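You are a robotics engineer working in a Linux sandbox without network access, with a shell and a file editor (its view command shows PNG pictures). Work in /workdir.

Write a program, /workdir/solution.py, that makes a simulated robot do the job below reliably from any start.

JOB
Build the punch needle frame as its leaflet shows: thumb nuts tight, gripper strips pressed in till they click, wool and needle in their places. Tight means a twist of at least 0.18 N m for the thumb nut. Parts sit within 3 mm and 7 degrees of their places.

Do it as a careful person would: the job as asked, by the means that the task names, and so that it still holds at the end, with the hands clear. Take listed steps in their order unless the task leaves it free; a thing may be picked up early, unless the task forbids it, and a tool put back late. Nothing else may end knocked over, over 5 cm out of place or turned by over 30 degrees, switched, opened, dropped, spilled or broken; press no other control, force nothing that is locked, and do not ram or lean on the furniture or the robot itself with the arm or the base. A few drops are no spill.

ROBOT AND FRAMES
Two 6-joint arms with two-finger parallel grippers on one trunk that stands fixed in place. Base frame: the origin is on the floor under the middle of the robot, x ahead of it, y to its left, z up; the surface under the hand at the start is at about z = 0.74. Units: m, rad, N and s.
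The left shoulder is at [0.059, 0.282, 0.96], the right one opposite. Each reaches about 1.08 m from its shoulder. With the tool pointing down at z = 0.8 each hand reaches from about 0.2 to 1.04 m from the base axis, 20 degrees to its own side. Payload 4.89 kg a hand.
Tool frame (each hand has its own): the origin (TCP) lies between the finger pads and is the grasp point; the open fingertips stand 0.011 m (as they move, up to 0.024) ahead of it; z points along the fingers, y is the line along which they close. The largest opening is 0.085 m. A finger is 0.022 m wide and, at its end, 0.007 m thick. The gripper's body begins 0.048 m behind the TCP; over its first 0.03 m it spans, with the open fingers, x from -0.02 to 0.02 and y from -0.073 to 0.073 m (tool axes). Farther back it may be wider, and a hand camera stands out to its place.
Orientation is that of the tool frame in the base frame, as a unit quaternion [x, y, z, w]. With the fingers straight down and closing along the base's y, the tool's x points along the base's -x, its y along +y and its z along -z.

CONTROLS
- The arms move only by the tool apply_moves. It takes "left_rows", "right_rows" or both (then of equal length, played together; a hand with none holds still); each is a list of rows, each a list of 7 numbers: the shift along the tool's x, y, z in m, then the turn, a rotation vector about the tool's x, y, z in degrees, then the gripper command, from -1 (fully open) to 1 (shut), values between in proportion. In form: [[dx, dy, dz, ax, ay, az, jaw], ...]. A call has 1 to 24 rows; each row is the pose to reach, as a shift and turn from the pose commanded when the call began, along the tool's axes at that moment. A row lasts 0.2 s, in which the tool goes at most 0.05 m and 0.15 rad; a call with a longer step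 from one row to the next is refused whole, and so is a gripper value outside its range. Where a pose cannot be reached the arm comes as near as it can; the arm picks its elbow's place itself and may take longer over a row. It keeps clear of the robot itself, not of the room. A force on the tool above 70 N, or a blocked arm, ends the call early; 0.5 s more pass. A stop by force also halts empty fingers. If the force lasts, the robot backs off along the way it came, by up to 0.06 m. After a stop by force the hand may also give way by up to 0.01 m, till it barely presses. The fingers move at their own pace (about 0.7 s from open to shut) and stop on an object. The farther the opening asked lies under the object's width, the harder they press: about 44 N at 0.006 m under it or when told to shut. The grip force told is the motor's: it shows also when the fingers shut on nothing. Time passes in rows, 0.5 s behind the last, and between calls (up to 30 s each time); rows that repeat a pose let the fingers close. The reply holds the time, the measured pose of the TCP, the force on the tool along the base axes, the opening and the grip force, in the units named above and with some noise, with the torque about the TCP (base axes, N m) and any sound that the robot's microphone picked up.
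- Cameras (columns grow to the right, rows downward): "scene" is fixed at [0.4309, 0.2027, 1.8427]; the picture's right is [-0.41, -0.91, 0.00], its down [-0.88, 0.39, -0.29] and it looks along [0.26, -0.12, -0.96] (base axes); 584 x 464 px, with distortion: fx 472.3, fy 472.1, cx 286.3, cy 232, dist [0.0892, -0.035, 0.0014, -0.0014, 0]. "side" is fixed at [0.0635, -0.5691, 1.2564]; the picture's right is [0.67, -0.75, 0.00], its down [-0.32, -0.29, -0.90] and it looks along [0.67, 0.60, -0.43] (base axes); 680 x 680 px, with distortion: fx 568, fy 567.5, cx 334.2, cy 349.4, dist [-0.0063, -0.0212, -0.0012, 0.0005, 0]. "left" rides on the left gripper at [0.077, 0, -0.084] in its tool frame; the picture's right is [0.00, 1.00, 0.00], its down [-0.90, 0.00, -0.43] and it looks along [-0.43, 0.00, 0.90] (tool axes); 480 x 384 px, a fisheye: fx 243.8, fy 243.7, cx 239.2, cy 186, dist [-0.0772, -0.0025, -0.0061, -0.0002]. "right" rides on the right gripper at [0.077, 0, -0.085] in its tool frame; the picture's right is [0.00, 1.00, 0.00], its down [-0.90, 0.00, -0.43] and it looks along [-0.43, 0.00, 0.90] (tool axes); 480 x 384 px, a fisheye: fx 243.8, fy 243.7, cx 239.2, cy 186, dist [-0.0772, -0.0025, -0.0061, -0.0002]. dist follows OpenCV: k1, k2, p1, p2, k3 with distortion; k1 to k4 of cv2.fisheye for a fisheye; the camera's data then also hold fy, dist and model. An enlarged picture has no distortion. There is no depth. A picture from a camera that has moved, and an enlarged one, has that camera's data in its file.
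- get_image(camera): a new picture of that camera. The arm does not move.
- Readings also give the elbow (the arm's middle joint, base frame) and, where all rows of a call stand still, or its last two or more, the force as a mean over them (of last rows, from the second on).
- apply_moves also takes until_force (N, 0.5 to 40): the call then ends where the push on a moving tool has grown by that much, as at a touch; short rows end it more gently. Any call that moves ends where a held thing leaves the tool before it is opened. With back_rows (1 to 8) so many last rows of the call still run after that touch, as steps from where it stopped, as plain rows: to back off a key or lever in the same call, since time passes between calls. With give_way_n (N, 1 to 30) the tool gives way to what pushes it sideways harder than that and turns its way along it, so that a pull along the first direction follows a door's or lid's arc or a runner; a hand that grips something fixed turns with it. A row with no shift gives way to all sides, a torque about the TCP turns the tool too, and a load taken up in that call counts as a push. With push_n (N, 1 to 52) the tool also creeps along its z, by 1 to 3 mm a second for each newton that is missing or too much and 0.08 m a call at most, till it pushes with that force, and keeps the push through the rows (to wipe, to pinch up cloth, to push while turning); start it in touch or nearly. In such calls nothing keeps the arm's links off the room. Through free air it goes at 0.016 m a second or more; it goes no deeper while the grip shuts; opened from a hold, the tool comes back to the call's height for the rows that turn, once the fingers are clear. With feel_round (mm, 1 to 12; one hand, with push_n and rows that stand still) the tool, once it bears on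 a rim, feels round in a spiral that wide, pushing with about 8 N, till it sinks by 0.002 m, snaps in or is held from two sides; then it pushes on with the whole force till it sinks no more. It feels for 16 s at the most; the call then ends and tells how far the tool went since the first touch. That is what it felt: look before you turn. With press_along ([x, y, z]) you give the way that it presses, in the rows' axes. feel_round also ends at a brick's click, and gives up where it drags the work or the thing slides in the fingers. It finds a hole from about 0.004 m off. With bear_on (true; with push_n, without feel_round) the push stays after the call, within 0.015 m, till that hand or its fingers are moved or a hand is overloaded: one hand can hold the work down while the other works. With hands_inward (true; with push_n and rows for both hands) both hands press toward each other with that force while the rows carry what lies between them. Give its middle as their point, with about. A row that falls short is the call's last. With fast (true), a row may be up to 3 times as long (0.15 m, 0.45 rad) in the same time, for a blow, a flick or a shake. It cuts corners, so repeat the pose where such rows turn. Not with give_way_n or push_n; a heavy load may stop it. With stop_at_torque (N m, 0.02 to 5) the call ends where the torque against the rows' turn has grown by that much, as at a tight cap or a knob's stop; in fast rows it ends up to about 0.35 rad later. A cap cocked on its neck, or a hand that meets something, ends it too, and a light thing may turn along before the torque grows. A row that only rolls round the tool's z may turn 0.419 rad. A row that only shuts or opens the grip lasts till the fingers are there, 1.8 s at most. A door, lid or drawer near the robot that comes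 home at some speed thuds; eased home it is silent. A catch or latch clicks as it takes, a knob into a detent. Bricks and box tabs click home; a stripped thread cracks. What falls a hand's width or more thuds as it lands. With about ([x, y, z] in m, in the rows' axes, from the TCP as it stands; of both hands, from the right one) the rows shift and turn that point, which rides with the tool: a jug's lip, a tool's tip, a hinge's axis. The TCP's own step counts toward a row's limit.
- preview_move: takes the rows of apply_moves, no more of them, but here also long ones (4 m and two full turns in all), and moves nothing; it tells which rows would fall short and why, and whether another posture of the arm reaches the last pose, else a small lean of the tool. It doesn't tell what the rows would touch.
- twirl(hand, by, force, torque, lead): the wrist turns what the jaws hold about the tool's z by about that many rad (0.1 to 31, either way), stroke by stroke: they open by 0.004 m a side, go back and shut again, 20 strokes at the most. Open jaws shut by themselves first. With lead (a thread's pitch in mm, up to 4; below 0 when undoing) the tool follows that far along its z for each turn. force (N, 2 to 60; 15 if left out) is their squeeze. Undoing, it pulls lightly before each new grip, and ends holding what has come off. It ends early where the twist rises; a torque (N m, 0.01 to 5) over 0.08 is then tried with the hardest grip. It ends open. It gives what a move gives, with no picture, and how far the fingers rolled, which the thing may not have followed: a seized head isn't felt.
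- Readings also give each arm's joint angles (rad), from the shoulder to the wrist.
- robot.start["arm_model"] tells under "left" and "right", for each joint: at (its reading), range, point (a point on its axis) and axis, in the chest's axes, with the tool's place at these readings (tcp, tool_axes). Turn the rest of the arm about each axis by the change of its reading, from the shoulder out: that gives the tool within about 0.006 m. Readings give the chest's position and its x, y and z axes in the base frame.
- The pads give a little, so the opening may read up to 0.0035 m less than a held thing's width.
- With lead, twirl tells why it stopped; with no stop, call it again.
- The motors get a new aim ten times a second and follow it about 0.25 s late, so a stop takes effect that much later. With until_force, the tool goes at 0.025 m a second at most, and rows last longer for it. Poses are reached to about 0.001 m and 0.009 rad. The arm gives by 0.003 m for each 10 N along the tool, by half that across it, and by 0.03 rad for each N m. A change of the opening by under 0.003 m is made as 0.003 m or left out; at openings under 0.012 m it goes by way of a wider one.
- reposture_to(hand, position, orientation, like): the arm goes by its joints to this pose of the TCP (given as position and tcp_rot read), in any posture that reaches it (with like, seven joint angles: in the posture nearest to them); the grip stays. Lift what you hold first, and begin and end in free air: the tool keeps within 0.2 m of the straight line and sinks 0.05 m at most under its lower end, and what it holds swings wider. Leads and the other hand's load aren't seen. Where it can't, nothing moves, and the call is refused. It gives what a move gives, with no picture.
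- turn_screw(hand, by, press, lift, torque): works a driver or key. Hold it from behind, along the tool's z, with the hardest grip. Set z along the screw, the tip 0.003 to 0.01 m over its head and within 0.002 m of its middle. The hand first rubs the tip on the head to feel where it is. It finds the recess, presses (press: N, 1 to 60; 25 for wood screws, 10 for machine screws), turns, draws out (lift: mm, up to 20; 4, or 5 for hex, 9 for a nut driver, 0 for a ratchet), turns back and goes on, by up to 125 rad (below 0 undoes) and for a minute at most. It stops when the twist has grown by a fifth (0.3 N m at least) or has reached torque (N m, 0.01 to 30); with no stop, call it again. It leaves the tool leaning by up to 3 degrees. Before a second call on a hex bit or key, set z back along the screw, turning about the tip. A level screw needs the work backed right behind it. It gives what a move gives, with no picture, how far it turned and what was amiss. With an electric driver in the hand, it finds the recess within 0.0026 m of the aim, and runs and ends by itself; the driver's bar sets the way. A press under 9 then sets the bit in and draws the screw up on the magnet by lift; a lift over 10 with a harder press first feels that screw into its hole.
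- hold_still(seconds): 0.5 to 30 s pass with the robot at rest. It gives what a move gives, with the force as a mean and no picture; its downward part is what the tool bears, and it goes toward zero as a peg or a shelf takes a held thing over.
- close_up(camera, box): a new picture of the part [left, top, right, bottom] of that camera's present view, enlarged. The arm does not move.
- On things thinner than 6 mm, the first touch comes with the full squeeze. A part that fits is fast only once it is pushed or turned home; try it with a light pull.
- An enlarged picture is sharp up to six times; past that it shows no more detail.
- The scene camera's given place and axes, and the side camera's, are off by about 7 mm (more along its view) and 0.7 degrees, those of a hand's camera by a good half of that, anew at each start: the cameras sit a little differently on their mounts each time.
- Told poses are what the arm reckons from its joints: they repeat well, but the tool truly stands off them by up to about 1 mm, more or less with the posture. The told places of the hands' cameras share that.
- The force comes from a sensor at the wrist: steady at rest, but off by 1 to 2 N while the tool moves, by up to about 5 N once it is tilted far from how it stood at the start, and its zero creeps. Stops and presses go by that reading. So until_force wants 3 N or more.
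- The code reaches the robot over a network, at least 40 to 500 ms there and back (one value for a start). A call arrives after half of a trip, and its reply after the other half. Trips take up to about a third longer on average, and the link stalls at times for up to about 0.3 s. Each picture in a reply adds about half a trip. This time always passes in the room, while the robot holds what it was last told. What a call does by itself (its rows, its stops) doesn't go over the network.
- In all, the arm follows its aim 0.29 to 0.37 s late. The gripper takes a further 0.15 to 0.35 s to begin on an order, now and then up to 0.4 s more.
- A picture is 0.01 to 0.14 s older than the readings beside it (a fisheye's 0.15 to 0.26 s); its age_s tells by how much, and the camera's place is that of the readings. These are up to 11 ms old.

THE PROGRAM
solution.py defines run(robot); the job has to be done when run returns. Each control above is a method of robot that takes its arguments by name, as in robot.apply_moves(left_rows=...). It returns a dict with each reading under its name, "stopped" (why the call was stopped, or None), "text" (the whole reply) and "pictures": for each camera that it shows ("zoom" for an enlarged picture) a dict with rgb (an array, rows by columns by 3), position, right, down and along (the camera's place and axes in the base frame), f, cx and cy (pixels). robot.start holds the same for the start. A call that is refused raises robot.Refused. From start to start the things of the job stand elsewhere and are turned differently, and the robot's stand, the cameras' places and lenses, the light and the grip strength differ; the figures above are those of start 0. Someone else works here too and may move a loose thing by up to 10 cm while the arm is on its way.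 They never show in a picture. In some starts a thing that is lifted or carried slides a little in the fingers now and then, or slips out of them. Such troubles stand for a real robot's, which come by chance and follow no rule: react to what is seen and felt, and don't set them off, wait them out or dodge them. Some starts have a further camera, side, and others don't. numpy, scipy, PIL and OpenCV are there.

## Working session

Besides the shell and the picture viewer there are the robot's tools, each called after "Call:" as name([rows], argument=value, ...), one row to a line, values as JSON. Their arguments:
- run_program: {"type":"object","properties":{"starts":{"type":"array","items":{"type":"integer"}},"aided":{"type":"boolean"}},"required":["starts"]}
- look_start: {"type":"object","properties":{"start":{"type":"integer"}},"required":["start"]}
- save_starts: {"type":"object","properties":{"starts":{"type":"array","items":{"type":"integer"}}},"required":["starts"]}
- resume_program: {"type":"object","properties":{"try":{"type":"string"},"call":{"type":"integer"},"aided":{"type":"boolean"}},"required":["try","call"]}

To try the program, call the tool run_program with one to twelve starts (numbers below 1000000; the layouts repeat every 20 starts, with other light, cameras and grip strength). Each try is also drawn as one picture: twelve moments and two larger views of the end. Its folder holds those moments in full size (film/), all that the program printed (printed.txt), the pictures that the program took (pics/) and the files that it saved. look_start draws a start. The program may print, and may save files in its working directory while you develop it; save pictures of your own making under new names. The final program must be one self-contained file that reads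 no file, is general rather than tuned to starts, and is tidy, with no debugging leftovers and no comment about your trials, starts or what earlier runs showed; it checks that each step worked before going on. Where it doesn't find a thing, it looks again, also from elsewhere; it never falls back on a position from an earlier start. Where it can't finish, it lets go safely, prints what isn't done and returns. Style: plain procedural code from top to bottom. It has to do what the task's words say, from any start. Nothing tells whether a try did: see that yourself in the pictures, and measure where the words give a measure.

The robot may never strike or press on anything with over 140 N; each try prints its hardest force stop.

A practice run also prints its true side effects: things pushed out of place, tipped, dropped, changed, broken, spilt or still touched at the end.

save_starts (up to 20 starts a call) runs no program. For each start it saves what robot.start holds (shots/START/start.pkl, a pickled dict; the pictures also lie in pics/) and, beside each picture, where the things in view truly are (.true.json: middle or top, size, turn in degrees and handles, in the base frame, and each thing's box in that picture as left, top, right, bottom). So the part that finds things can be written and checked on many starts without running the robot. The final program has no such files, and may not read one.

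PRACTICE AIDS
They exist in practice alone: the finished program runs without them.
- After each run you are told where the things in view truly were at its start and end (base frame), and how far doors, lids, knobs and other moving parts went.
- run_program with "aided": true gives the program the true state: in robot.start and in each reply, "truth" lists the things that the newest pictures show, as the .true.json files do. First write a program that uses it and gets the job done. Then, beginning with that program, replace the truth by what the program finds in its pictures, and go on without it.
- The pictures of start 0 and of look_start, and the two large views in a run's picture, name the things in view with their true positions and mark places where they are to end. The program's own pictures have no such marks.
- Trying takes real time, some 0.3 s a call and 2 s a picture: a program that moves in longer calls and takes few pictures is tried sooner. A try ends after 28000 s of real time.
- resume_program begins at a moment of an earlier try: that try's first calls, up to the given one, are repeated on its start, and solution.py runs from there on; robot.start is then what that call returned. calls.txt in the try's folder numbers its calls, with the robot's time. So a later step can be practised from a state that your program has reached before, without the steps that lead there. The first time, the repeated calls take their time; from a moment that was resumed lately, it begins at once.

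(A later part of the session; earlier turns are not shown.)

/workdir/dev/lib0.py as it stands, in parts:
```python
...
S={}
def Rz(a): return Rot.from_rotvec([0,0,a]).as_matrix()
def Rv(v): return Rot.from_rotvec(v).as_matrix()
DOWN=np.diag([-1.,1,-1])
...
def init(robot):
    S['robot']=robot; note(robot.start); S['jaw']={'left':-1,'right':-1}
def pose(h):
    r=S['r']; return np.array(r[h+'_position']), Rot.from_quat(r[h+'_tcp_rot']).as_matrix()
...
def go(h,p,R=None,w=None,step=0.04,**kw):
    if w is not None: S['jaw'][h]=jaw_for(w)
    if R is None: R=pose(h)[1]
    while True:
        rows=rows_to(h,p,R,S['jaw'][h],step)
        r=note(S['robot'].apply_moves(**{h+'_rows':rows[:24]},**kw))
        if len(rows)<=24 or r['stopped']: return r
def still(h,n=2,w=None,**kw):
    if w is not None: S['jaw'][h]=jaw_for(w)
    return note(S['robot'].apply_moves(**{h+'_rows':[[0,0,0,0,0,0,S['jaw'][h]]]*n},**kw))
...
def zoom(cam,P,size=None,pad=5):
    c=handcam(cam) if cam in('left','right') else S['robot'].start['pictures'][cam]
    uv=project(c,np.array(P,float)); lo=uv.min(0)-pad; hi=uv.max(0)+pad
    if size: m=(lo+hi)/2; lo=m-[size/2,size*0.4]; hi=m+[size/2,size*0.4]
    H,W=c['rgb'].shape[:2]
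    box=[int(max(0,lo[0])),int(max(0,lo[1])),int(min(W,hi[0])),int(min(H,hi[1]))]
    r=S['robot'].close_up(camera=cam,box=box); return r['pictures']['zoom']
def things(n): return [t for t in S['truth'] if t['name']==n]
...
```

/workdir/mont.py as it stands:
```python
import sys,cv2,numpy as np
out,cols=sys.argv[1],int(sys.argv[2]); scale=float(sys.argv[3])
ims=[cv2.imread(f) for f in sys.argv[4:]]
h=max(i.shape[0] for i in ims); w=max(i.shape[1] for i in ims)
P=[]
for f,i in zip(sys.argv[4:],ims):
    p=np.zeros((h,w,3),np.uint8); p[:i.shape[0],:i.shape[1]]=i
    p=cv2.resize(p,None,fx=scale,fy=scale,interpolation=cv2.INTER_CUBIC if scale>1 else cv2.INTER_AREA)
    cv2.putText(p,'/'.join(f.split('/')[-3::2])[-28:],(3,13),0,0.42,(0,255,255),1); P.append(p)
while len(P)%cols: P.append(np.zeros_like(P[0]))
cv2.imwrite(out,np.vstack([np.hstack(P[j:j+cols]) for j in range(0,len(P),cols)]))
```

View /workdir/pics/a.png

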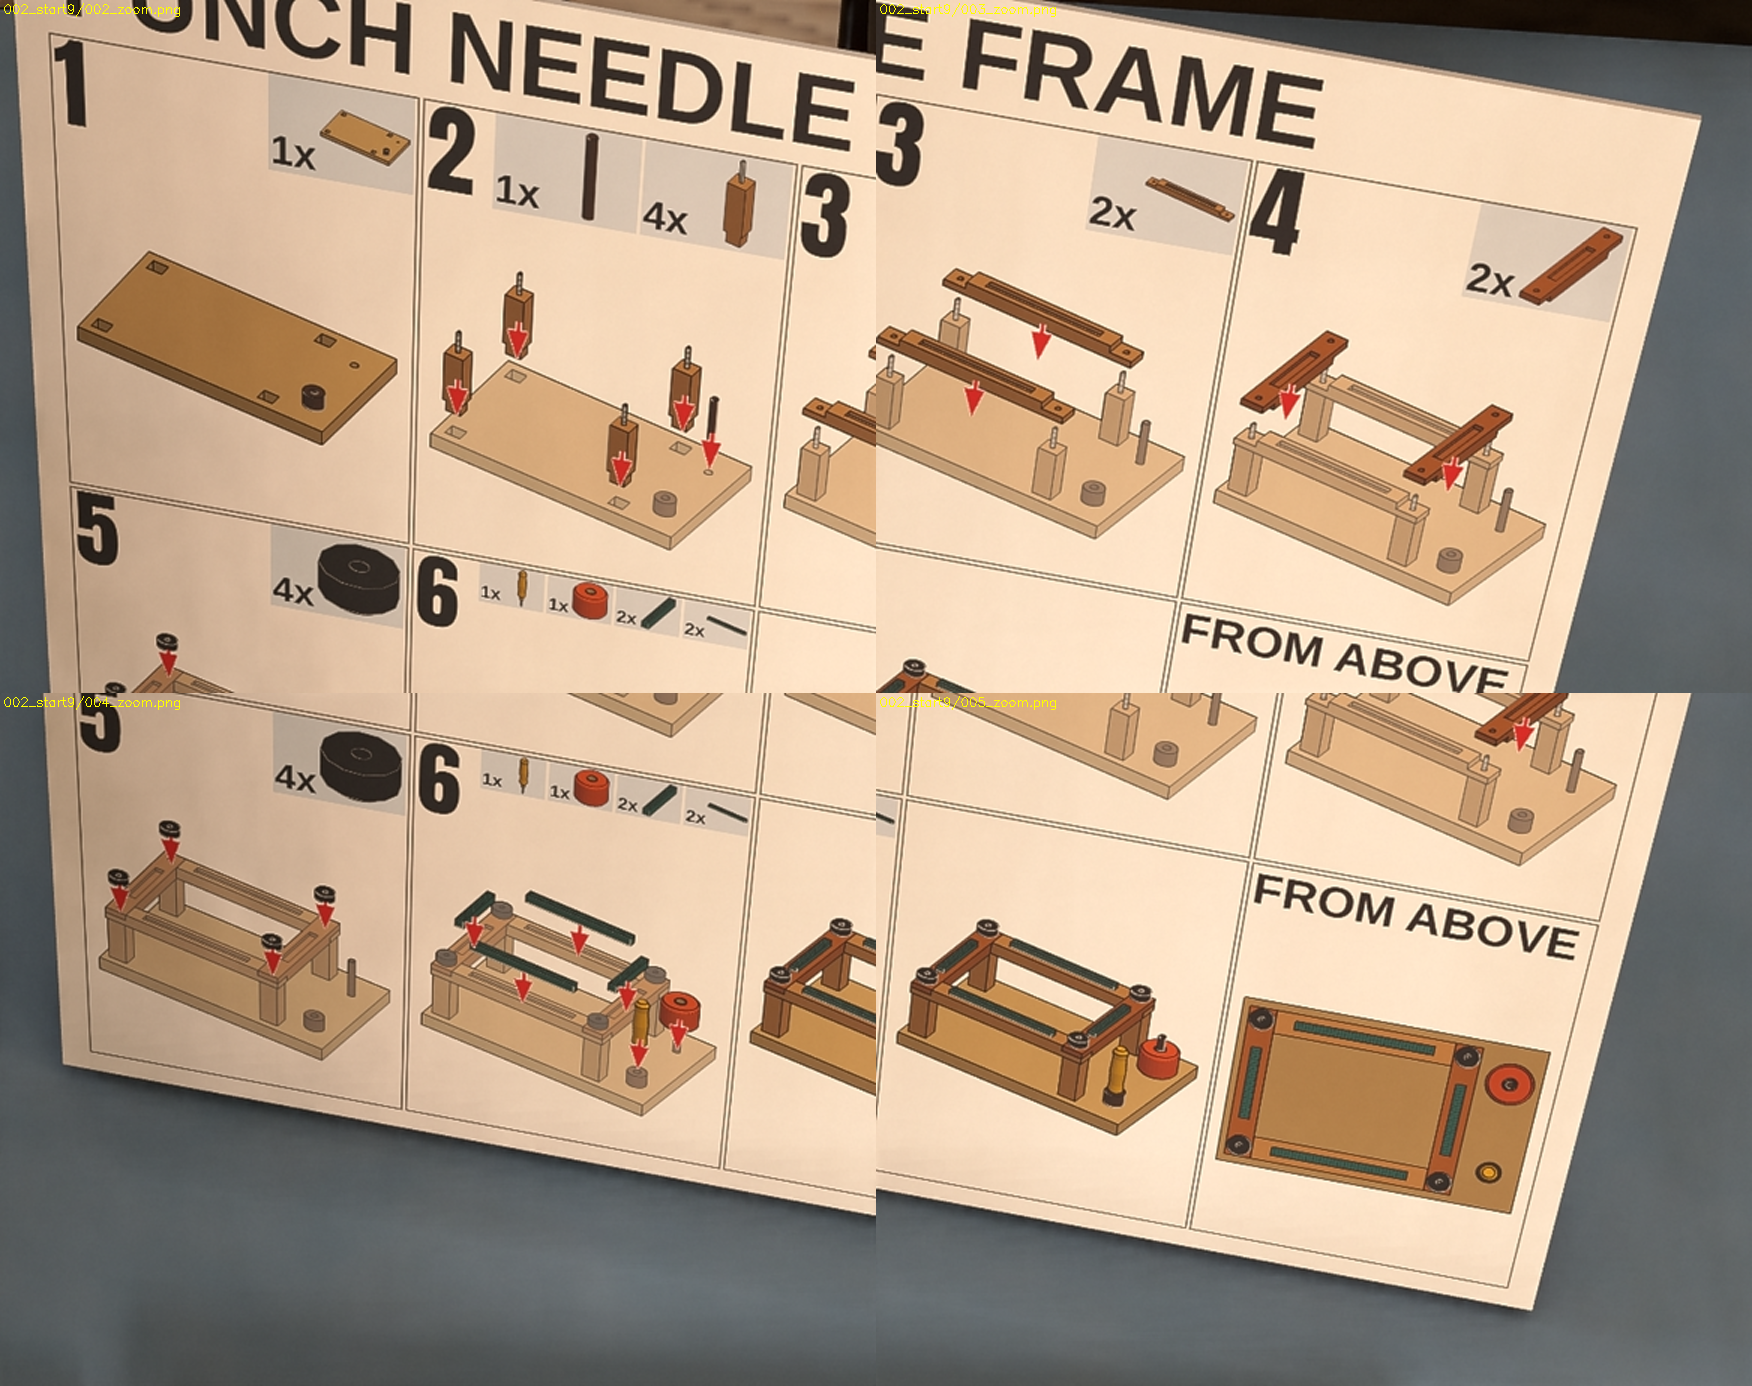

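```bash
cd /workdir; ls runs/003_start0/pics | grep zoom; python3 mont.py pics/a.png 4 0.75 $(for i in 0 1 2 3 4 5 6 7 8 10 11 12; do ls runs/003_start$i/pics/*_zoom.png; done)
```

```text
002_zoom.json
002_zoom.png
```

View /workdir/pics/a.png

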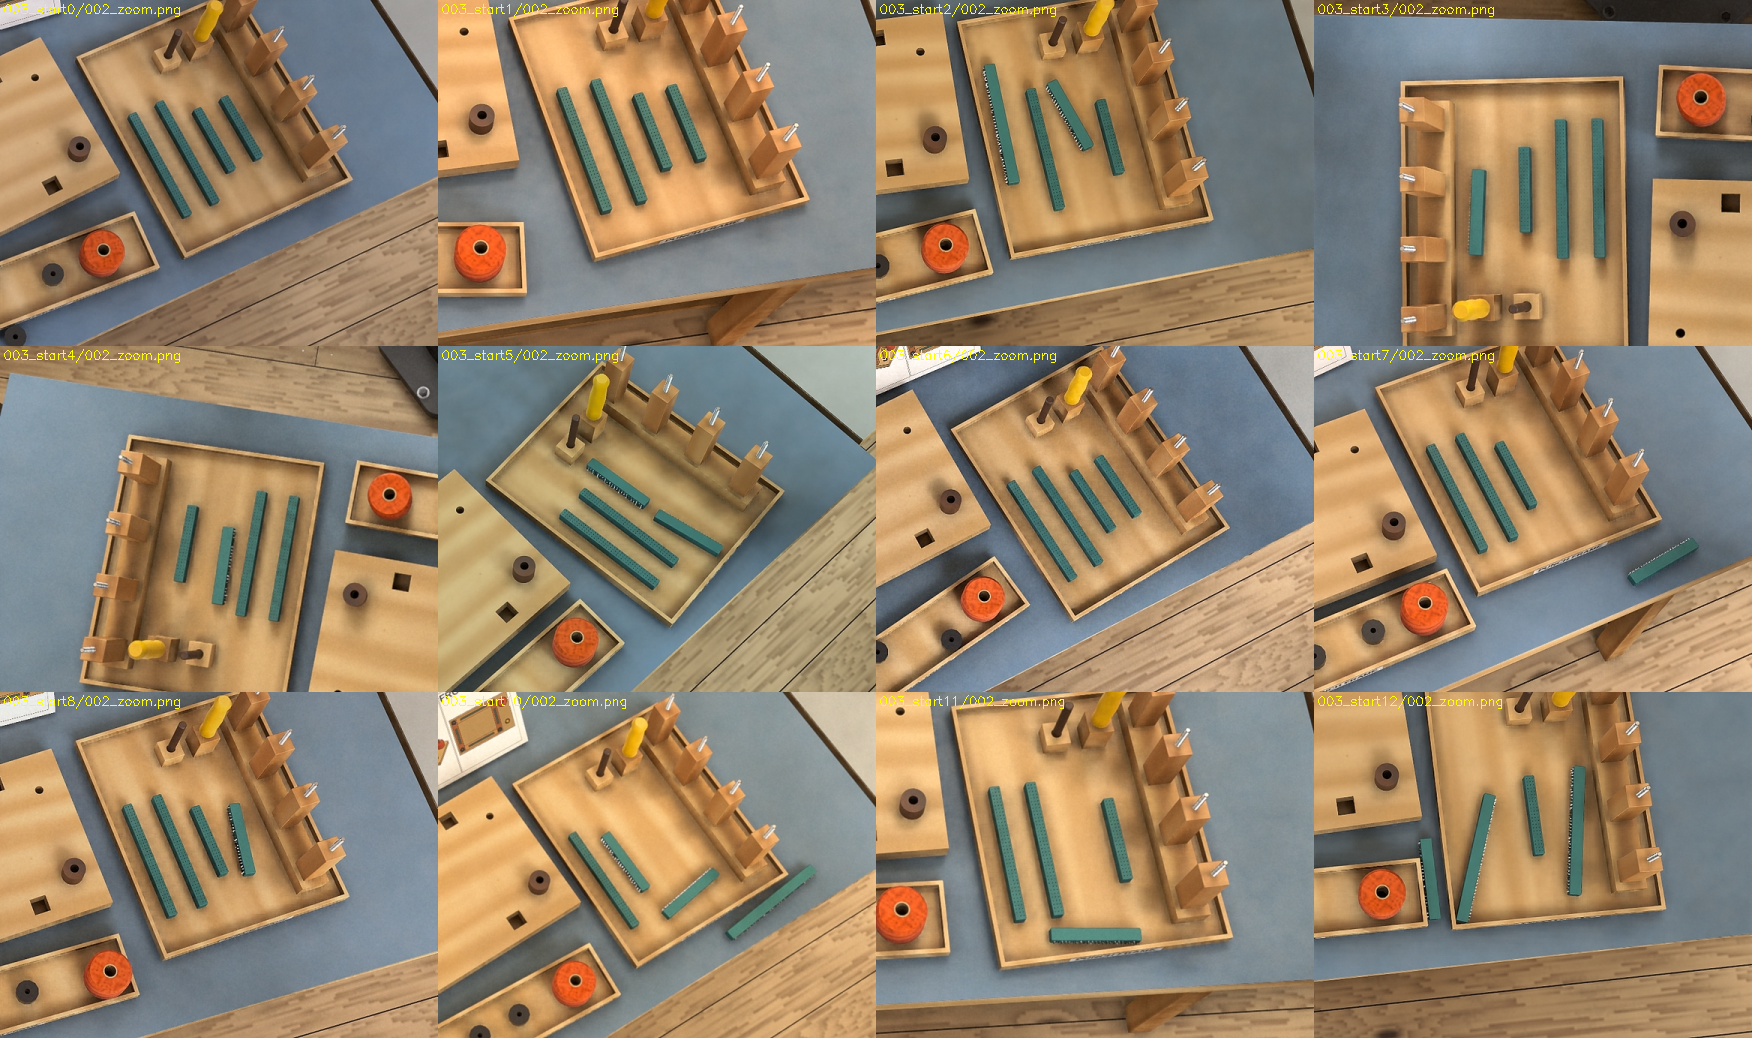

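```bash
cd /workdir/dev && cat > e2.py <<'E'
LOG=[]
def shot(h,tag,P,size=None):
    c=zoom(h,P,size); LOG.append(dict(h=h,tag=tag,cam=c,pose=pose(h),q=S['r'][h+'_joint angles']))
def view(h,target,yaw,dist,tilt=0):
    R=Rz(np.radians(yaw))@DOWN@Rv([0,np.radians(tilt),0])
    al=R@[-0.4311,0,0.9023]
    p=np.array(target)-dist*al-R@[0.077,0,-0.0845]
    r=go(h,p,R); r=still(h,2)
    print(h,yaw,np.round(pose(h)[0]-p,4),np.round(Rot.from_matrix(R.T@pose(h)[1]).as_rotvec(),4),r['stopped'])
def run(robot):
    init(robot)
    b=np.array(things('frame base')[0]['centre']); b[2]=0.764
    T=list(S['truth'])
    def th(n): return sorted([np.array(t['centre']) for t in T if t['name']==n],key=lambda p:p[0]+p[1])
    cor=[b+[x,y,0] for x in(-.11,.11) for y in(-.17,.17)]
    mo=[b+[x,y,0] for x in(-.085,.085) for y in(-.085,.145)]
    go('left',[0.35,0.55,1.1],DOWN)
    for yaw,d in((0,.33),(80,.33),(160,.33),(60,.25),(-60,.3)):
        view('right',b,yaw,d); shot('right','base',cor)
        if yaw in(0,160):
            for m in mo+[b+[.06,-.135,0],b+[-.06,-.135,0.01]]: shot('right','basez',[m],70)
    legs=th('frame leg')
    for yaw in (-70,0):
        view('right',legs[1]+[0,0,0.0],yaw,0.27); shot('right','leg',[legs[1]],130)
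        shot('right','needle',[th('rug needle')[0],th('wool spindle')[0]],120)
    view('right',legs[1]+[0,0.12,-0.05],-70,0.3); shot('right','strips',[legs[1]+[0,0.12,-0.05]],200)
    go('right',[0.35,-0.5,1.1],DOWN)
    for yaw,d in((0,.33),(-80,.33),(-160,.33),(-60,.25),(60,.3)):
        view('left',b,yaw,d); shot('left','base',cor)
    for yaw in (0,-90):
        p=(th('long rail')[0]+th('short rail')[1])/2
        view('left',p,yaw,0.25); shot('left','rails',[p],300)
        for x in(-.1,.1): shot('left','railz',[p+[x,0,0]],110)
    for yaw in (0,-90):
        p=th('thumb nut')[0]
        view('left',p,yaw,0.2); shot('left','nut',[p],80); shot('left','wool',[th('rug wool cake')[0]],100)
    pickle.dump(LOG,open('geo7.pkl','wb'))
E
cat lib0.py e2.py > ../solution.py
```

```text
(no output)
```

Call:
run_program(starts=[7], aided=true)

```text
start 7: the program ran to its end; ended at 86 s after 73 calls; force stops 0; side effects: none; picture: runs/004_start7/film.png
truly, at the start (base frame, m): frame base middle [0.629, 0.114, 0.763], turned -91.0 degrees; frame leg middle [0.501, -0.291, 0.813], turned -91.0 degrees; frame leg middle [0.573, -0.292, 0.813], turned -91.0 degrees; frame leg middle [0.645, -0.293, 0.813], turned -91.0 degrees; frame leg middle [0.717, -0.294, 0.813], turned -91.0 degrees; long rail middle [0.592, 0.565, 0.756], turned 5.0 degrees; long rail middle [0.597, 0.507, 0.756], turned 5.0 degrees; short rail middle [0.602, 0.449, 0.756], turned 5.0 degrees; short rail middle [0.608, 0.392, 0.756], turned 5.0 degrees; wool spindle middle [0.71, -0.193, 0.791], turned -91.0 degrees; rug wool cake middle [0.46, -0.01, 0.767], turned -90.0 degrees; rug needle middle [0.71, -0.238, 0.809], turned -91.0 degrees; thumb nut middle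 [0.473, 0.235, 0.754], turned 166.0 degrees; thumb nut middle [0.47, 0.179, 0.754], turned 17.0 degrees; thumb nut middle [0.46, 0.129, 0.754], turned -90.0 degrees; thumb nut middle [0.461, 0.054, 0.754], turned -145.0 degrees
truly, at the end (base frame, m): frame base middle [0.629, 0.114, 0.763], turned -91.0 degrees; frame leg middle [0.501, -0.291, 0.813], turned -91.0 degrees; frame leg middle [0.573, -0.292, 0.813], turned -91.0 degrees; frame leg middle [0.645, -0.293, 0.813], turned -91.0 degrees; frame leg middle [0.717, -0.294, 0.813], turned -91.0 degrees; long rail middle [0.592, 0.565, 0.756], turned 5.0 degrees; long rail middle [0.597, 0.507, 0.756], turned 5.0 degrees; short rail middle [0.602, 0.449, 0.756], turned 5.0 degrees; short rail middle [0.608, 0.392, 0.756], turned 5.0 degrees; wool spindle middle [0.71, -0.193, 0.791], turned -91.0 degrees; rug wool cake middle [0.46, -0.01, 0.767], turned -90.0 degrees; rug needle middle [0.71, -0.238, 0.809], turned -91.0 degrees; thumb nut middle [0.473, 0.235, 0.754], turned 166.0 degrees; thumb nut middle [0.47, 0.179, 0.754], turned 17.0 degrees; thumb nut middle [0.46, 0.129, 0.754], turned -90.0 degrees; thumb nut middle [0.461, 0.054, 0.754], turned -145.0 degrees
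right 0 [-0.0002  0.0003 -0.0005] [ 0.    -0.002  0.   ] None
right 80 [ 0.0001 -0.      0.    ] [-0.0059 -0.0023  0.0053] None
right 160 [-0.0002  0.0002 -0.0002] [-0.0059  0.001  -0.0013] None
right 60 [ 0.0007 -0.0005 -0.0002] [ 0.0013 -0.0062 -0.0045] None
right -60 [ 0.0001  0.0009 -0.0001] [ 0.0015 -0.0055  0.0028] None
right -70 [ 0.0005 -0.0004 -0.0016] [ 0.0018  0.0061 -0.0063] None
right 0 [0.0002 0.0001 0.0007] [-0.002  0.     0.008] None
right -70 [-0.0006 -0.0002 -0.0008] [ 0.0021 -0.0039 -0.0063] None
left 0 [-0.0012 -0.0007  0.0004] [-0.002  0.002 -0.002] None
left -80 [ 0.0012 -0.0001  0.    ] [-0.0056 -0.0005  0.0032] None
left -160 [-0.0005 -0.0001 -0.0001] [ 0.0027 -0.0036  0.0013] None
left -60 [ 0.0004 -0.0005  0.    ] [-0.0045  0.0003  0.0045] None
left 60 [-0.      0.0005 -0.0004] [ 0.0042  0.0047 -0.0072] None
left 0 [0.0014 0.0002 0.0012] [0.    0.002 0.   ] None
left -90 [-0.0003  0.0006 -0.0007] [0.0014 0.0042 0.0028] None
left 0 [-0.0001 -0.0004  0.0013] [0.002 0.002 0.002] None
left -90 [-0.0001 -0.0001  0.0007] [-0.0014 -0.0014 -0.0014] None
```

```bash
cd /workdir; ls runs/004_start7; python3 - <<'E'
import pickle,cv2,numpy as np,glob
f=glob.glob('runs/004_start7/**/geo7.pkl',recursive=True); print(f)
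L=pickle.load(open(f[0],'rb'))
print([(i,l['tag']) for i,l in enumerate(L)])
for i in (0,1,17): print({k:(v if k!='rgb' else v.shape) for k,v in L[i]['cam'].items()},L[i]['pose'][0])
sel=[0,7,1,6,17,18,19,21,27,28,33,34]
ims=[cv2.resize(L[i]['cam']['rgb'],(480,384)) for i in sel]
cv2.imwrite('pics/a.png',np.vstack([np.hstack(ims[j:j+4]) for j in range(0,12,4)])[:,:,::-1])
E
```

```text
calls.txt
film
film.png
geo7.pkl
pics
printed.txt
solution.py
['runs/004_start7/geo7.pkl']
[(0, 'base'), (1, 'basez'), (2, 'basez'), (3, 'basez'), (4, 'basez'), (5, 'basez'), (6, 'basez'), (7, 'base'), (8, 'base'), (9, 'basez'), (10, 'basez'), (11, 'basez'), (12, 'basez'), (13, 'basez'), (14, 'basez'), (15, 'base'), (16, 'base'), (17, 'leg'), (18, 'needle'), (19, 'leg'), (20, 'needle'), (21, 'strips'), (22, 'base'), (23, 'base'), (24, 'base'), (25, 'base'), (26, 'base'), (27, 'rails'), (28, 'railz'), (29, 'railz'), (30, 'rails'), (31, 'railz'), (32, 'railz'), (33, 'nut'), (34, 'wool'), (35, 'nut'), (36, 'wool')]
{'position': array([0.4867, 0.1145, 1.0612]), 'right': array([6.0e-04, 1.0e+00, 1.2e-03]), 'down': array([ 0.9024, -0.0011,  0.4308]), 'along': array([ 4.308e-01,  9.000e-04, -9.024e-01]), 'f': 375.5, 'cx': 241.6, 'cy': 256.0, 'age_s': 0.182, 'rgb': (480, 480, 3)} [0.5635 0.1143 0.9768]
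{'position': array([0.4868, 0.1144, 1.0612]), 'right': array([6.0e-04, 1.0e+00, 1.2e-03]), 'down': array([ 0.9025, -0.0011,  0.4306]), 'along': array([ 4.306e-01,  8.000e-04, -9.025e-01]), 'f': 1372.7, 'cx': 663.8, 'cy': 623.8, 'age_s': 0.165, 'rgb': (480, 480, 3)} [0.5635 0.1143 0.9768]
{'position': array([ 0.5336, -0.1834,  1.0553]), 'right': array([ 0.9376,  0.3478, -0.0025]), 'down': array([ 0.316 , -0.8487,  0.4242]), 'along': array([ 0.1454, -0.3985, -0.9056]), 'f': 855.4, 'cx': 244.4, 'cy': 236.0, 'age_s': 0.162, 'rgb': (480, 480, 3)} [ 0.56   -0.2554  0.9705]
```

View /workdir/pics/a.png

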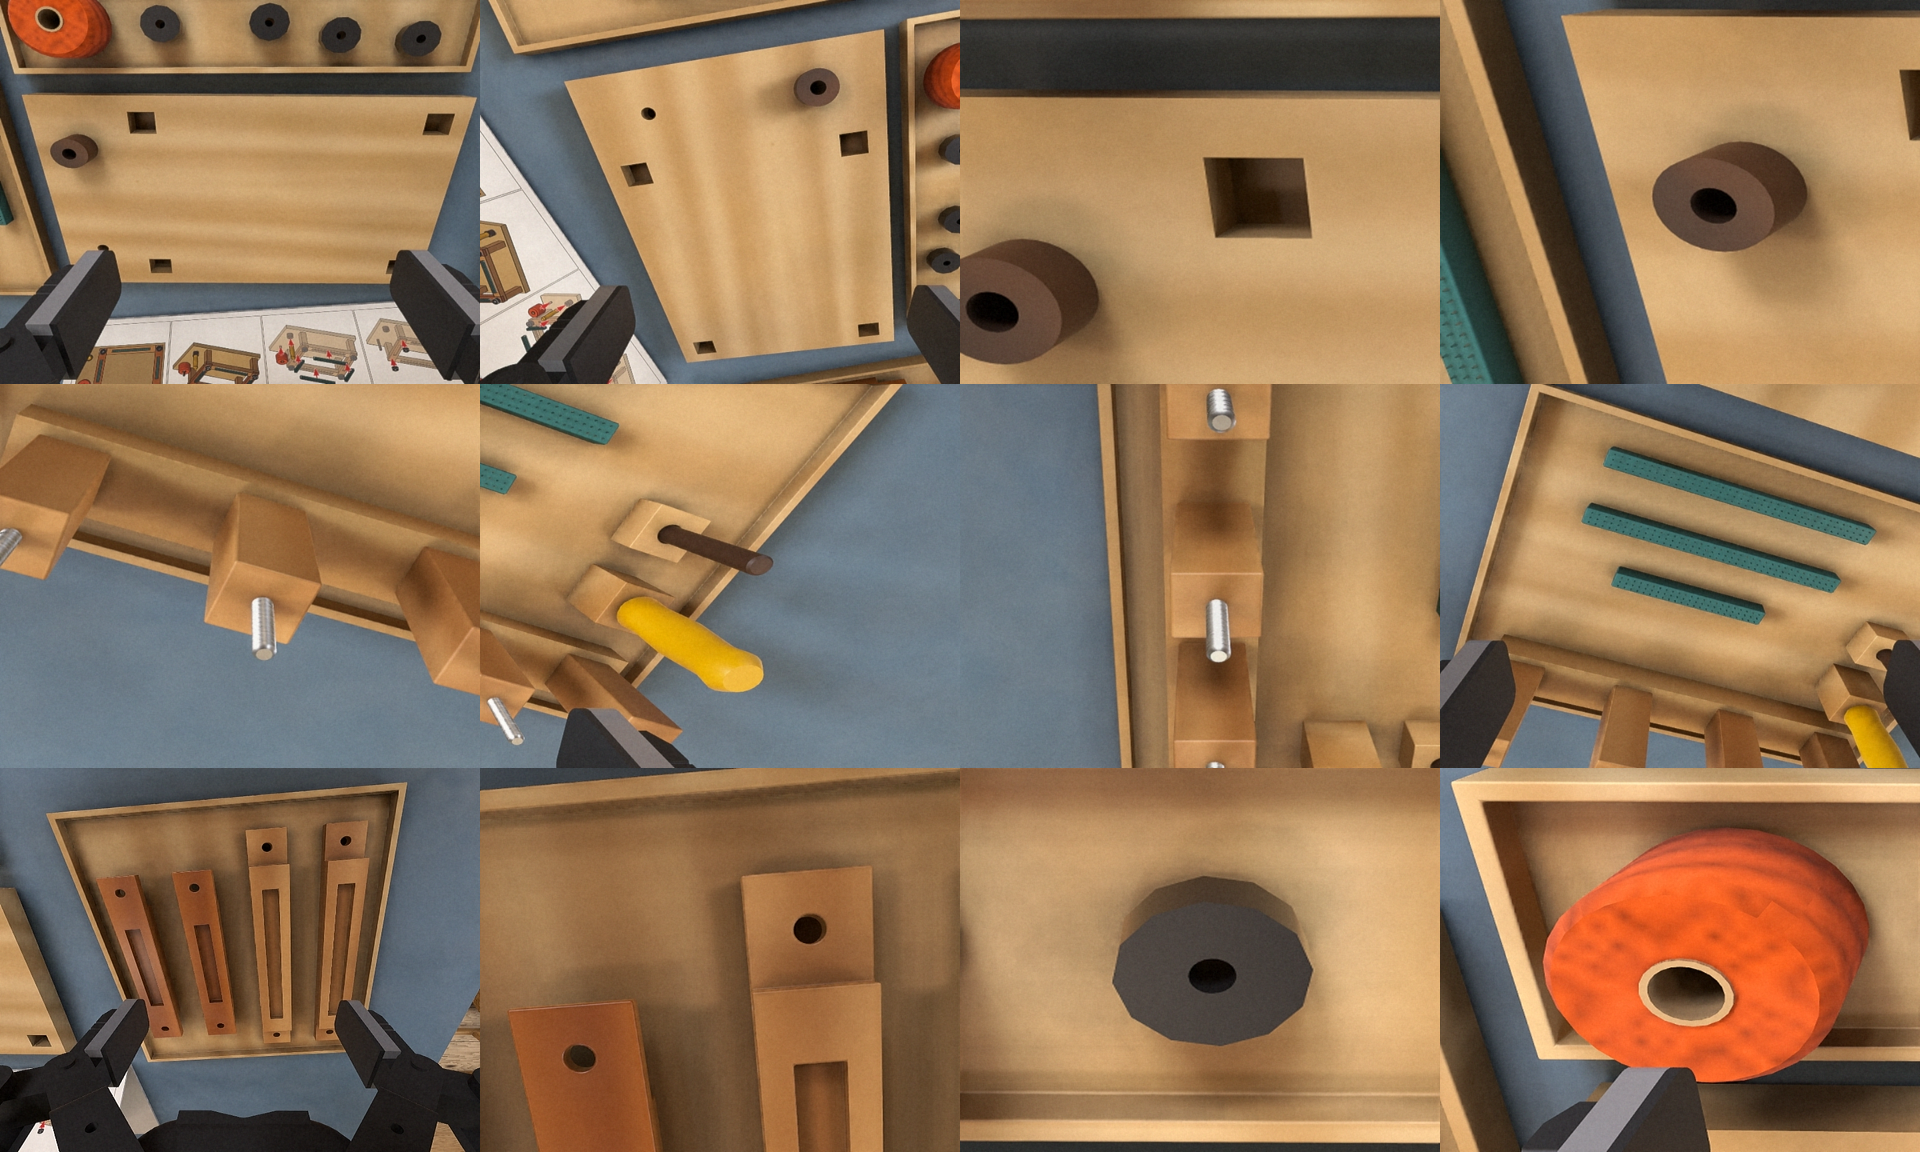

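```bash
cd /workdir/dev && cat > vis.py <<'E'
import numpy as np, cv2
from scipy.spatial.transform import Rotation
def spin(v): return Rotation.from_rotvec(v).as_matrix()
def pose(p=(0,0,0),R=None):
    T=np.eye(4); T[:3,3]=p
    if R is not None: T[:3,:3]=R
    return T
def flat(x,y,z,yaw=0.): return pose((x,y,z),spin([0,0,yaw]))
def put(T,P): return np.asarray(P,float)@T[:3,:3].T+T[:3,3]
inv=np.linalg.inv
def unit(v): return v/np.linalg.norm(v,axis=-1,keepdims=True)
def box(sx,sy,z0,z1,x=0.,y=0.): return ('box',np.array([x,y,(z0+z1)/2]),np.array([sx,sy,z1-z0])/2)
def rod(d0,d1,z0,z1,x=0.,y=0.): return ('rod',np.array([x,y,(z0+z1)/2]),np.array([d0,d1,z1-z0])/2)
def inside(solids,P):
    hit=np.zeros(len(P),bool)
    for kind,c,h in solids:
        Q=np.abs(P-c)
        hit|=(Q<h).all(1) if kind=='box' else (Q[:,2]<h[2])&(np.hypot(Q[:,0],Q[:,1])<min(h[:2]))
    return hit
def hidden(solids,P,eye,skin=0.0003):
    D=eye-P+1e-12; hit=np.zeros(len(P),bool)
    for kind,c,h in solids:
        Q=P-c; a,b=(-(h-skin)-Q)/D,(h-skin-Q)/D
        lo,hi=np.minimum(a,b),np.maximum(a,b)
        if kind=='rod':
            dd=(D[:,:2]**2).sum(1); m=-(Q[:,:2]*D[:,:2]).sum(1)/dd
            w=np.sqrt(np.maximum(m*m-((Q[:,:2]**2).sum(1)-(min(h[:2])-skin)**2)/dd,0))
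            lo[:,0]=lo[:,1]=m-w; hi[:,0]=hi[:,1]=m+w
        hit|=np.minimum(hi.min(1),1)>np.maximum(lo.max(1),0)
    return hit
def line(a,b,gap):
    n=max(2,int(round(np.linalg.norm(b-a)/gap,1))); s=(np.arange(n)+.5)[:,None]/n
    return a+s*(b-a),np.tile(unit(b-a),(n,1))
def ring(c,r,gap):
    n=max(20,int(6.3*r/gap)); a=np.arange(n)*2*np.pi/n; N=np.stack([np.cos(a),np.sin(a),0*a],1)
    return c+r*N,np.cross([0,0,1.],N),N
def outline(m,eye,gap=0.002,counts=None):
    out=[]
    for k,(kind,c,h) in enumerate(m['solids']+m['holes']):
        hole=k>=len(m['solids'])
        if kind=='box':
            for i in range(3):
                u,v,w=np.roll(np.eye(3),-i,0)
                for su,sv in((1,1),(1,-1),(-1,1),(-1,-1)):
                    o=c+(su*v+sv*w)*h
                    if hole and o[2]<c[2]+h[2]-1e-6: continue
                    P,T=line(o-u*h,o+u*h,gap)
                    n=sum(inside(m['solids'],P+2e-4*(a*v+b*w)).astype(int) for a in(1,-1) for b in(1,-1))
                    ok=(n==1)|hole
                    out.append((P[ok],T[ok],k))
        else:
            for s,r in((1,h[1]),)if hole else((-1,h[0]),(1,h[1])):
                P,T,N=ring(c+[0,0,s*h[2]],r,gap)
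                ok=hole|(((s*(eye-P)[:,2]>0)|((N*(eye-P)).sum(1)>0))&~inside(m['solids'],P+[0,0,s*2e-4]+N*2e-4))
                out.append((P[ok],T[ok],k))
            if not hole:
                e=(eye-c)[:2]; d=np.linalg.norm(e)
                if d>1.5*h[0]:
                    for s in(1,-1):
                        a=np.arctan2(e[1],e[0])+s*np.arccos(h[0]/d); N=np.array([np.cos(a),np.sin(a),0])
                        out.append((*line(c+N*h[0]-[0,0,h[2]],c+N*h[1]+[0,0,h[2]],gap),k))
    P,T=np.vstack([o[0] for o in out]),np.vstack([o[1] for o in out]); K=np.concatenate([[o[2]]*len(o[0]) for o in out]).astype(int)
    ok=~hidden(m['solids'],P,eye)
    return P[ok],T[ok],K[ok]
def campose(c):
    R=np.stack([c['right'],c['down'],c['along']],1); u,_,v=np.linalg.svd(R); return pose(c['position'],u@v)
def pix(c,Tc,P):
    X=put(inv(Tc),P); return X[:,:2]/X[:,2:]*c['f']+[c['cx']+OFF,c['cy']+OFF]
OFF=0.
def steps(img,uv,n,reach):
    s=np.arange(-reach-1,reach+2,dtype=np.float32); t=n[:,::-1]*[1,-1]; prof=0
    for k in(-1.2,0,1.2):
        g=(uv[:,None]+k*t[:,None]+s[None,:,None]*n[:,None]).astype(np.float32)
        prof=prof+cv2.remap(img,g[...,0],g[...,1],cv2.INTER_LINEAR,borderMode=cv2.BORDER_REPLICATE)/3
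    G=np.linalg.norm(prof[:,2:]-prof[:,:-2],axis=2)
    a,b,c=G[:,:-2],G[:,1:-1],G[:,2:]
    peak=(b>a)&(b>=c)&(b>7)
    return s[2:-2]+np.where(peak,.5*(a-c)/np.minimum(a-2*b+c,-1e-6),0),np.where(peak,b,0)
def nudge(T,x): return T@pose(x[:3],spin(x[3:6]))
def solve(items,x0,prior,sched=(8,5,3,2,1.2,1,1),gap=0.002):
    """items(x)-> list of (cam,Tcam,model,Tobj)"""
    x=np.array(x0,float)
    for w in sched:
        obs=[]
        for c,Tc,m,To in items(x):
            if 'img' not in c: c['img']=cv2.GaussianBlur(c['rgb'].astype(np.float32),(0,0),0.7)
            P,T,K=outline(m,put(inv(To),Tc[:3,3]),gap)
            uv=pix(c,Tc,put(To,P)); t=unit(pix(c,Tc,put(To,P+1e-4*T))-uv); n=t[:,::-1]*[1,-1]
            H,W=c['rgb'].shape[:2]; ok=(uv>3).all(1)&(uv<[W-4,H-4]).all(1)
            if ok.sum()==0: obs.append(None); continue
            P,K,uv,n=P[ok],K[ok],uv[ok],n[ok]
            d,g=steps(c['img'],uv,n,int(2.5*w)+2); q=np.minimum(g,60)*np.exp(-.5*(d/(1.5*w))**2); j=q.argmax(1); i=np.arange(len(j))
            S=m['solids']+m['holes']; C=np.array([s[1] for s in S])[K]; Hh=np.array([s[2] if s[0]=='box' else s[2][[0,0,2]] for s in S])[K]
            obs.append(((P-C)/Hh,K,n,uv+d[i,j,None]*n,np.minimum(g[i,j],40)/40))
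        def res(x):
            r=[]
            for (c,Tc,m,To),o in zip(items(x),obs):
                if o is None: continue
                S=m['solids']+m['holes']; C=np.array([s[1] for s in S])[o[1]]; Hh=np.array([s[2] if s[0]=='box' else s[2][[0,0,2]] for s in S])[o[1]]
                r.append(((pix(c,Tc,put(To,C+o[0]*Hh))-o[3])*o[2]).sum(1))
            return np.concatenate(r)
        g=np.concatenate([o[4] for o in obs if o is not None]); r=res(x)
        J=np.stack([(res(x+1e-5*e)-r)/1e-5 for e in np.eye(len(x))],1); dx=np.zeros(len(x))
        for _ in range(6):
            wt=g/(1+((r+J@dx)/w)**2)**2
            A=J.T@(J*wt[:,None])+np.diag(1/np.array(prior)**2)
            dx=-np.linalg.solve(A,J.T@(wt*r)+(x-x0)/np.array(prior)**2)
        x=x+dx; r=r+J@dx
    return x,np.sqrt((wt*r*r).sum()/wt.sum()),np.mean((abs(r)<1)&(g>0)),np.sqrt(np.diag(inv(A)))
def draw(c,Tc,m,To,im=None,sc=1):
    if im is None: im=cv2.resize(c['rgb'],None,fx=sc,fy=sc,interpolation=cv2.INTER_CUBIC)
    P,T,K=outline(m,put(inv(To),Tc[:3,3]),0.002)
    for u,v in (pix(c,Tc,put(To,P))+.5)*sc-.5:
        if abs(u)+abs(v)<1e4: cv2.circle(im,(int(u*16),int(v*16)),10,(0,255,0),-1,cv2.LINE_AA,4)
    return im
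E
cat > g1.py <<'E'
import pickle,vis,sys
from vis import *
np.set_printoptions(precision=2,suppress=True,linewidth=170)
L=pickle.load(open('../runs/004_start7/geo7.pkl','rb'))
d0=np.array([.34,.22,.0185,-.145,.085,.085,.135,.06,.011,.135,-.06,.028,.026,.01])
def base(d):
    return dict(solids=[box(d[0],d[1],-.02,0),rod(d[11],d[11],0,d[12],d[9],d[10])],
      holes=[box(d[2],d[2],-.01,0,x,y) for x in d[3:5] for y in(-d[5],d[5])]+[rod(d[8],d[8],-.01,0,d[6],d[7]),rod(d[13],d[13],0,d[12],d[9],d[10])])
for off in (0,-.5):
  vis.OFF=off
  for h in('right','left'):
    V=[l['cam'] for l in L if l['h']==h and l['tag'].startswith('base')]
    W=[l['cam'] for l in L if l['h']==h and l['tag']=='base']
    for c in V: c['T']=campose(c)
    def items(x,V): return [(c,nudge(c['T'],x[4:10]),base(x[10:]),flat(*x[:4])) for c in V]
    x=np.r_[.629,.114,.76,np.radians(-91),np.zeros(6),d0]
    x,rms,fr,sd=solve(lambda x:items(x,W),x,[1]*4+[.003]*3+[.006]*3+[1e-6]*len(d0),sched=(8,8,5,5,3),gap=.003)
    x,rms,fr,sd=solve(lambda x:items(x,W),x,[1]*4+[.003]*3+[.006]*3+[1e-6]*2+[1]*(len(d0)-2),sched=(5,5,3,3,2,2,1),gap=.003)
    x,rms,fr,sd=solve(lambda x:items(x,V),x,[1]*4+[.003]*3+[.006]*3+[1]*len(d0),sched=(8,5,3,2,1.5,1,1))
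    print(off,h,'rms %.2f fr %.2f'%(rms,fr),x[:10]*1e3,'\n',x[10:]*1e3)
    if off==0 or True: pickle.dump(x,open(f'cal_{h}_{off}.pkl','wb'))
    if h=='right':
        it=items(x,V); cv2.imwrite('../pics/a.png',np.hstack([draw(*it[i]) for i in(0,1,6,7)])[:,:,::-1])
E
time python3 g1.py
```

```text
0 right rms 0.28 fr 0.90 [  629.44   114.67   752.65 -1596.04    -1.5     -0.98    14.19     2.09   -10.59    15.26] 
 [ 338.14  218.82   20.66 -146.18   82.59   84.47  134.25   59.62   10.5   134.24  -59.6    27.77   21.91   10.43]
0 left rms 0.21 fr 0.89 [  628.95   115.93   759.04 -1588.89     0.23    -1.28    -1.28    -3.07    -0.4      0.54] 
 [ 340.05  220.11   20.65 -146.94   83.07   85.02  134.95   60.     10.02  135.23  -59.85   27.95   21.75   10.16]
-0.5 right rms 0.27 fr 0.88 [  629.48   114.69   758.84 -1582.31    -3.79     1.63     8.1      2.47    -4.05     3.27] 
 [ 338.65  219.34   20.69 -146.39   82.72   84.68  134.47   59.69   10.52  134.5   -59.82   27.83   21.8    10.47]
-0.5 left rms 0.21 fr 0.89 [  628.96   115.92   758.14 -1576.7     -1.68    -1.98    -1.02    -2.66     4.12   -10.35] 
 [ 340.71  220.59   20.7  -147.23   83.21   85.2   135.19   60.13   10.02  135.52  -59.99   28.02   21.7    10.18]
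real	0m9.980s
user	0m10.799s
sys	0m0.287s
```

View /workdir/pics/a.png

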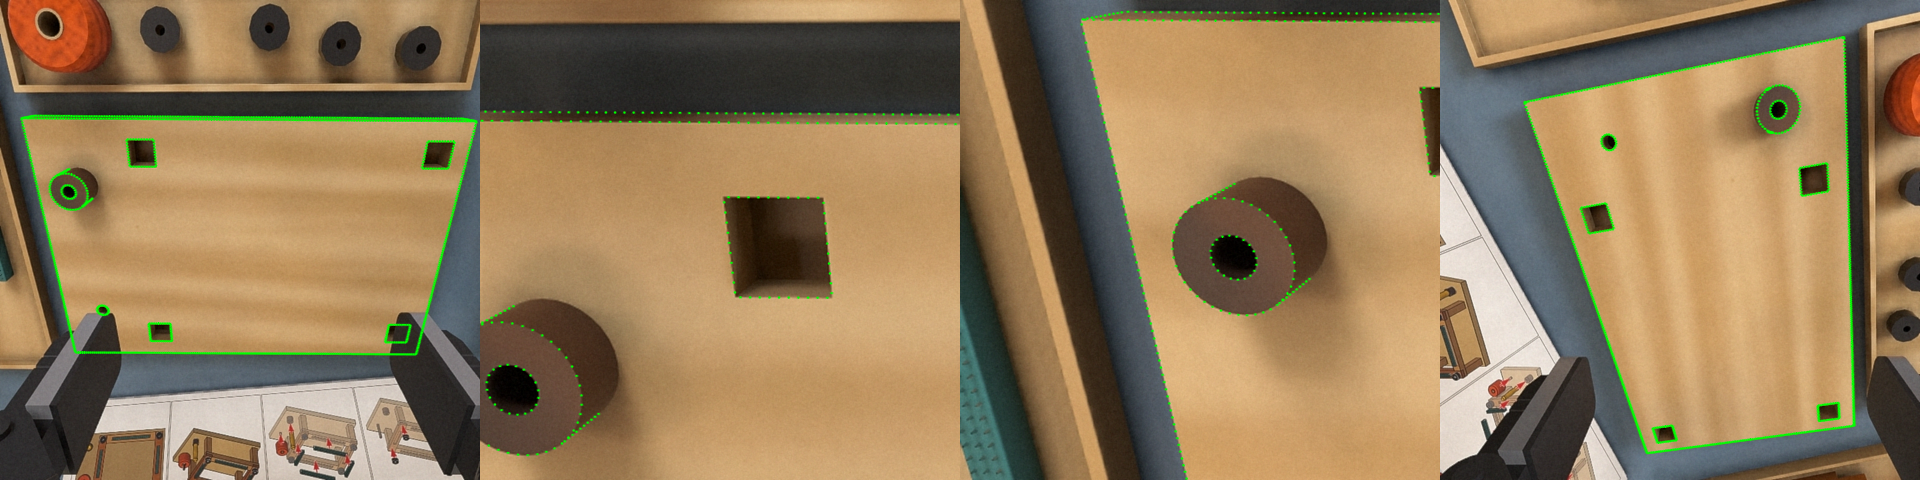

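```bash
cd /workdir/dev && cat > g2.py <<'E'
import pickle,vis,sys
from vis import *
np.set_printoptions(precision=2,suppress=True,linewidth=170)
L=pickle.load(open('../runs/004_start7/geo7.pkl','rb'))
for a,bs in((0,range(1,7)),(8,range(9,15))):
  A=L[a]['cam']
  for b in bs:
    B=L[b]['cam']; s=A['f']/B['f']
    g=cv2.GaussianBlur(B['rgb'].mean(2).astype(np.float32),(0,0),0.5/s)
    x0,y0=int(A['cx']-B['cx']*s)+6,int(A['cy']-B['cy']*s)+6; n=int(480*s)-12
    M=np.array([[s,0,A['cx']-B['cx']*s-x0],[0,s,A['cy']-B['cy']*s-y0]]); t=cv2.warpAffine(g,M,(n,n))
    W=np.array([[1,0,x0],[0,1,y0]],np.float32)
    try:
        cc,W=cv2.findTransformECC(t,A['rgb'].mean(2).astype(np.float32),W,cv2.MOTION_TRANSLATION,(3,100,1e-6),None,1); print(round(cc,3),(W[:,2]-[x0,y0])/(1-s),end='; ')
    except Exception as e: print('x',end=';')
print()
def base():
    return dict(solids=[box(.34,.22,-.024,0),rod(.028,.028,0,.022,.135,-.06)],
      holes=[box(.0207,.0207,-.01,0,x,y) for x in (-.147,.083) for y in(-.085,.085)]+[rod(.0105,.0105,-.01,0,.135,.06),rod(.0105,.0105,0,.022,.135,-.06)])
B=base()
for off in (0,-.5):
  vis.OFF=off
  for h in('right','left'):
    W=[l['cam'] for l in L if l['h']==h and l['tag']=='base']
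    for c in W: c['T']=campose(c)
    def items(x,V): return [(c,nudge(c['T'],x[4:10]),B,flat(*x[:4])) for c in V]
    x=np.r_[.629,.114,.764,np.radians(-91),np.zeros(6)]
    x,rms,fr,sd=solve(lambda x:items(x,W),x,[1,1,1e-6,1]+[.003]*3+[.006]*3,sched=(8,8,5,5,3,2,1,1,1),gap=.003)
    print(off,h,'rms %.2f fr %.2f'%(rms,fr),x*1e3,sd*1e3)
    pickle.dump(x,open(f'cal_{h}_{off}.pkl','wb'))
    if off==0:
      for c in W:
        y,rms,fr,_=solve(lambda y:[(c,nudge(c['T'],x[4:10]),B,nudge(flat(*x[:4]),y))],np.zeros(6),[1]*6,sched=(2,1,1))
        print('    ',round(rms,2),y*1e3)
E
time python3 g2.py
```

```text
0.997 [-0.19  0.27]; 0.997 [-0.1   0.48]; 0.997 [-0.35  0.32]; 0.998 [-0.16 -0.15]; 0.997 [-0.3  -0.07]; 0.996 [-0.13  0.28]; 0.996 [-0.25 -0.29]; 0.997 [-0.47 -0.26]; 0.997 [-0.37 -0.28]; 0.996 [-0.37 -0.11]; 0.996 [-0.24 -0.24]; 0.996 [-0.2  -0.12]; 
0 right rms 0.24 fr 0.89 [  629.63   114.68   764.   -1587.72    -2.51     4.19     2.41     2.47    -6.88     7.73] [0.03 0.03 0.   2.76 0.31 0.18 0.05 0.51 1.02 2.58]
     0.2 [-0.25  0.19 -0.13  0.78 -0.61  0.08]
     0.12 [ 0.09  0.03  0.19 -0.38 -1.08 -0.06]
     0.3 [-0.06 -0.07 -0.06 -2.1   0.7  -0.19]
     0.17 [ 0.15 -0.17  0.16 -0.01 -1.98 -0.05]
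     0.13 [-0.   -0.1  -0.45  0.6   0.06 -0.34]
0 left rms 0.23 fr 0.88 [  629.     115.91   764.   -1588.17     0.22     0.86    -5.71    -3.      -0.3     -0.02] [0.03 0.03 0.   2.91 0.35 0.2  0.05 0.55 1.09 2.71]
     0.14 [ 0.17  0.06 -0.03 -1.32  2.63 -0.14]
     0.11 [ 0.11  0.01  0.02 -2.51  2.16 -0.13]
     0.29 [ 0.21  0.41  0.13 -5.04  1.85  0.23]
     0.12 [-0.11 -0.05 -0.37 -1.31  1.8  -0.82]
     0.12 [ 0.01  0.03  0.46 -1.68  1.85 -0.  ]
-0.5 right rms 0.23 fr 0.89 [  629.63   114.66   764.   -1580.86    -3.72     3.96     2.48     3.14    -4.44     1.72] [0.03 0.03 0.   2.74 0.31 0.18 0.05 0.5  1.01 2.57]
-0.5 left rms 0.23 fr 0.88 [  628.99   115.9    764.   -1579.76    -1.29     0.49    -5.63    -2.71     2.91    -7.4 ] [0.03 0.03 0.   2.91 0.35 0.2  0.05 0.55 1.09 2.71]
real	0m2.922s
user	0m2.542s
sys	0m0.141s
```

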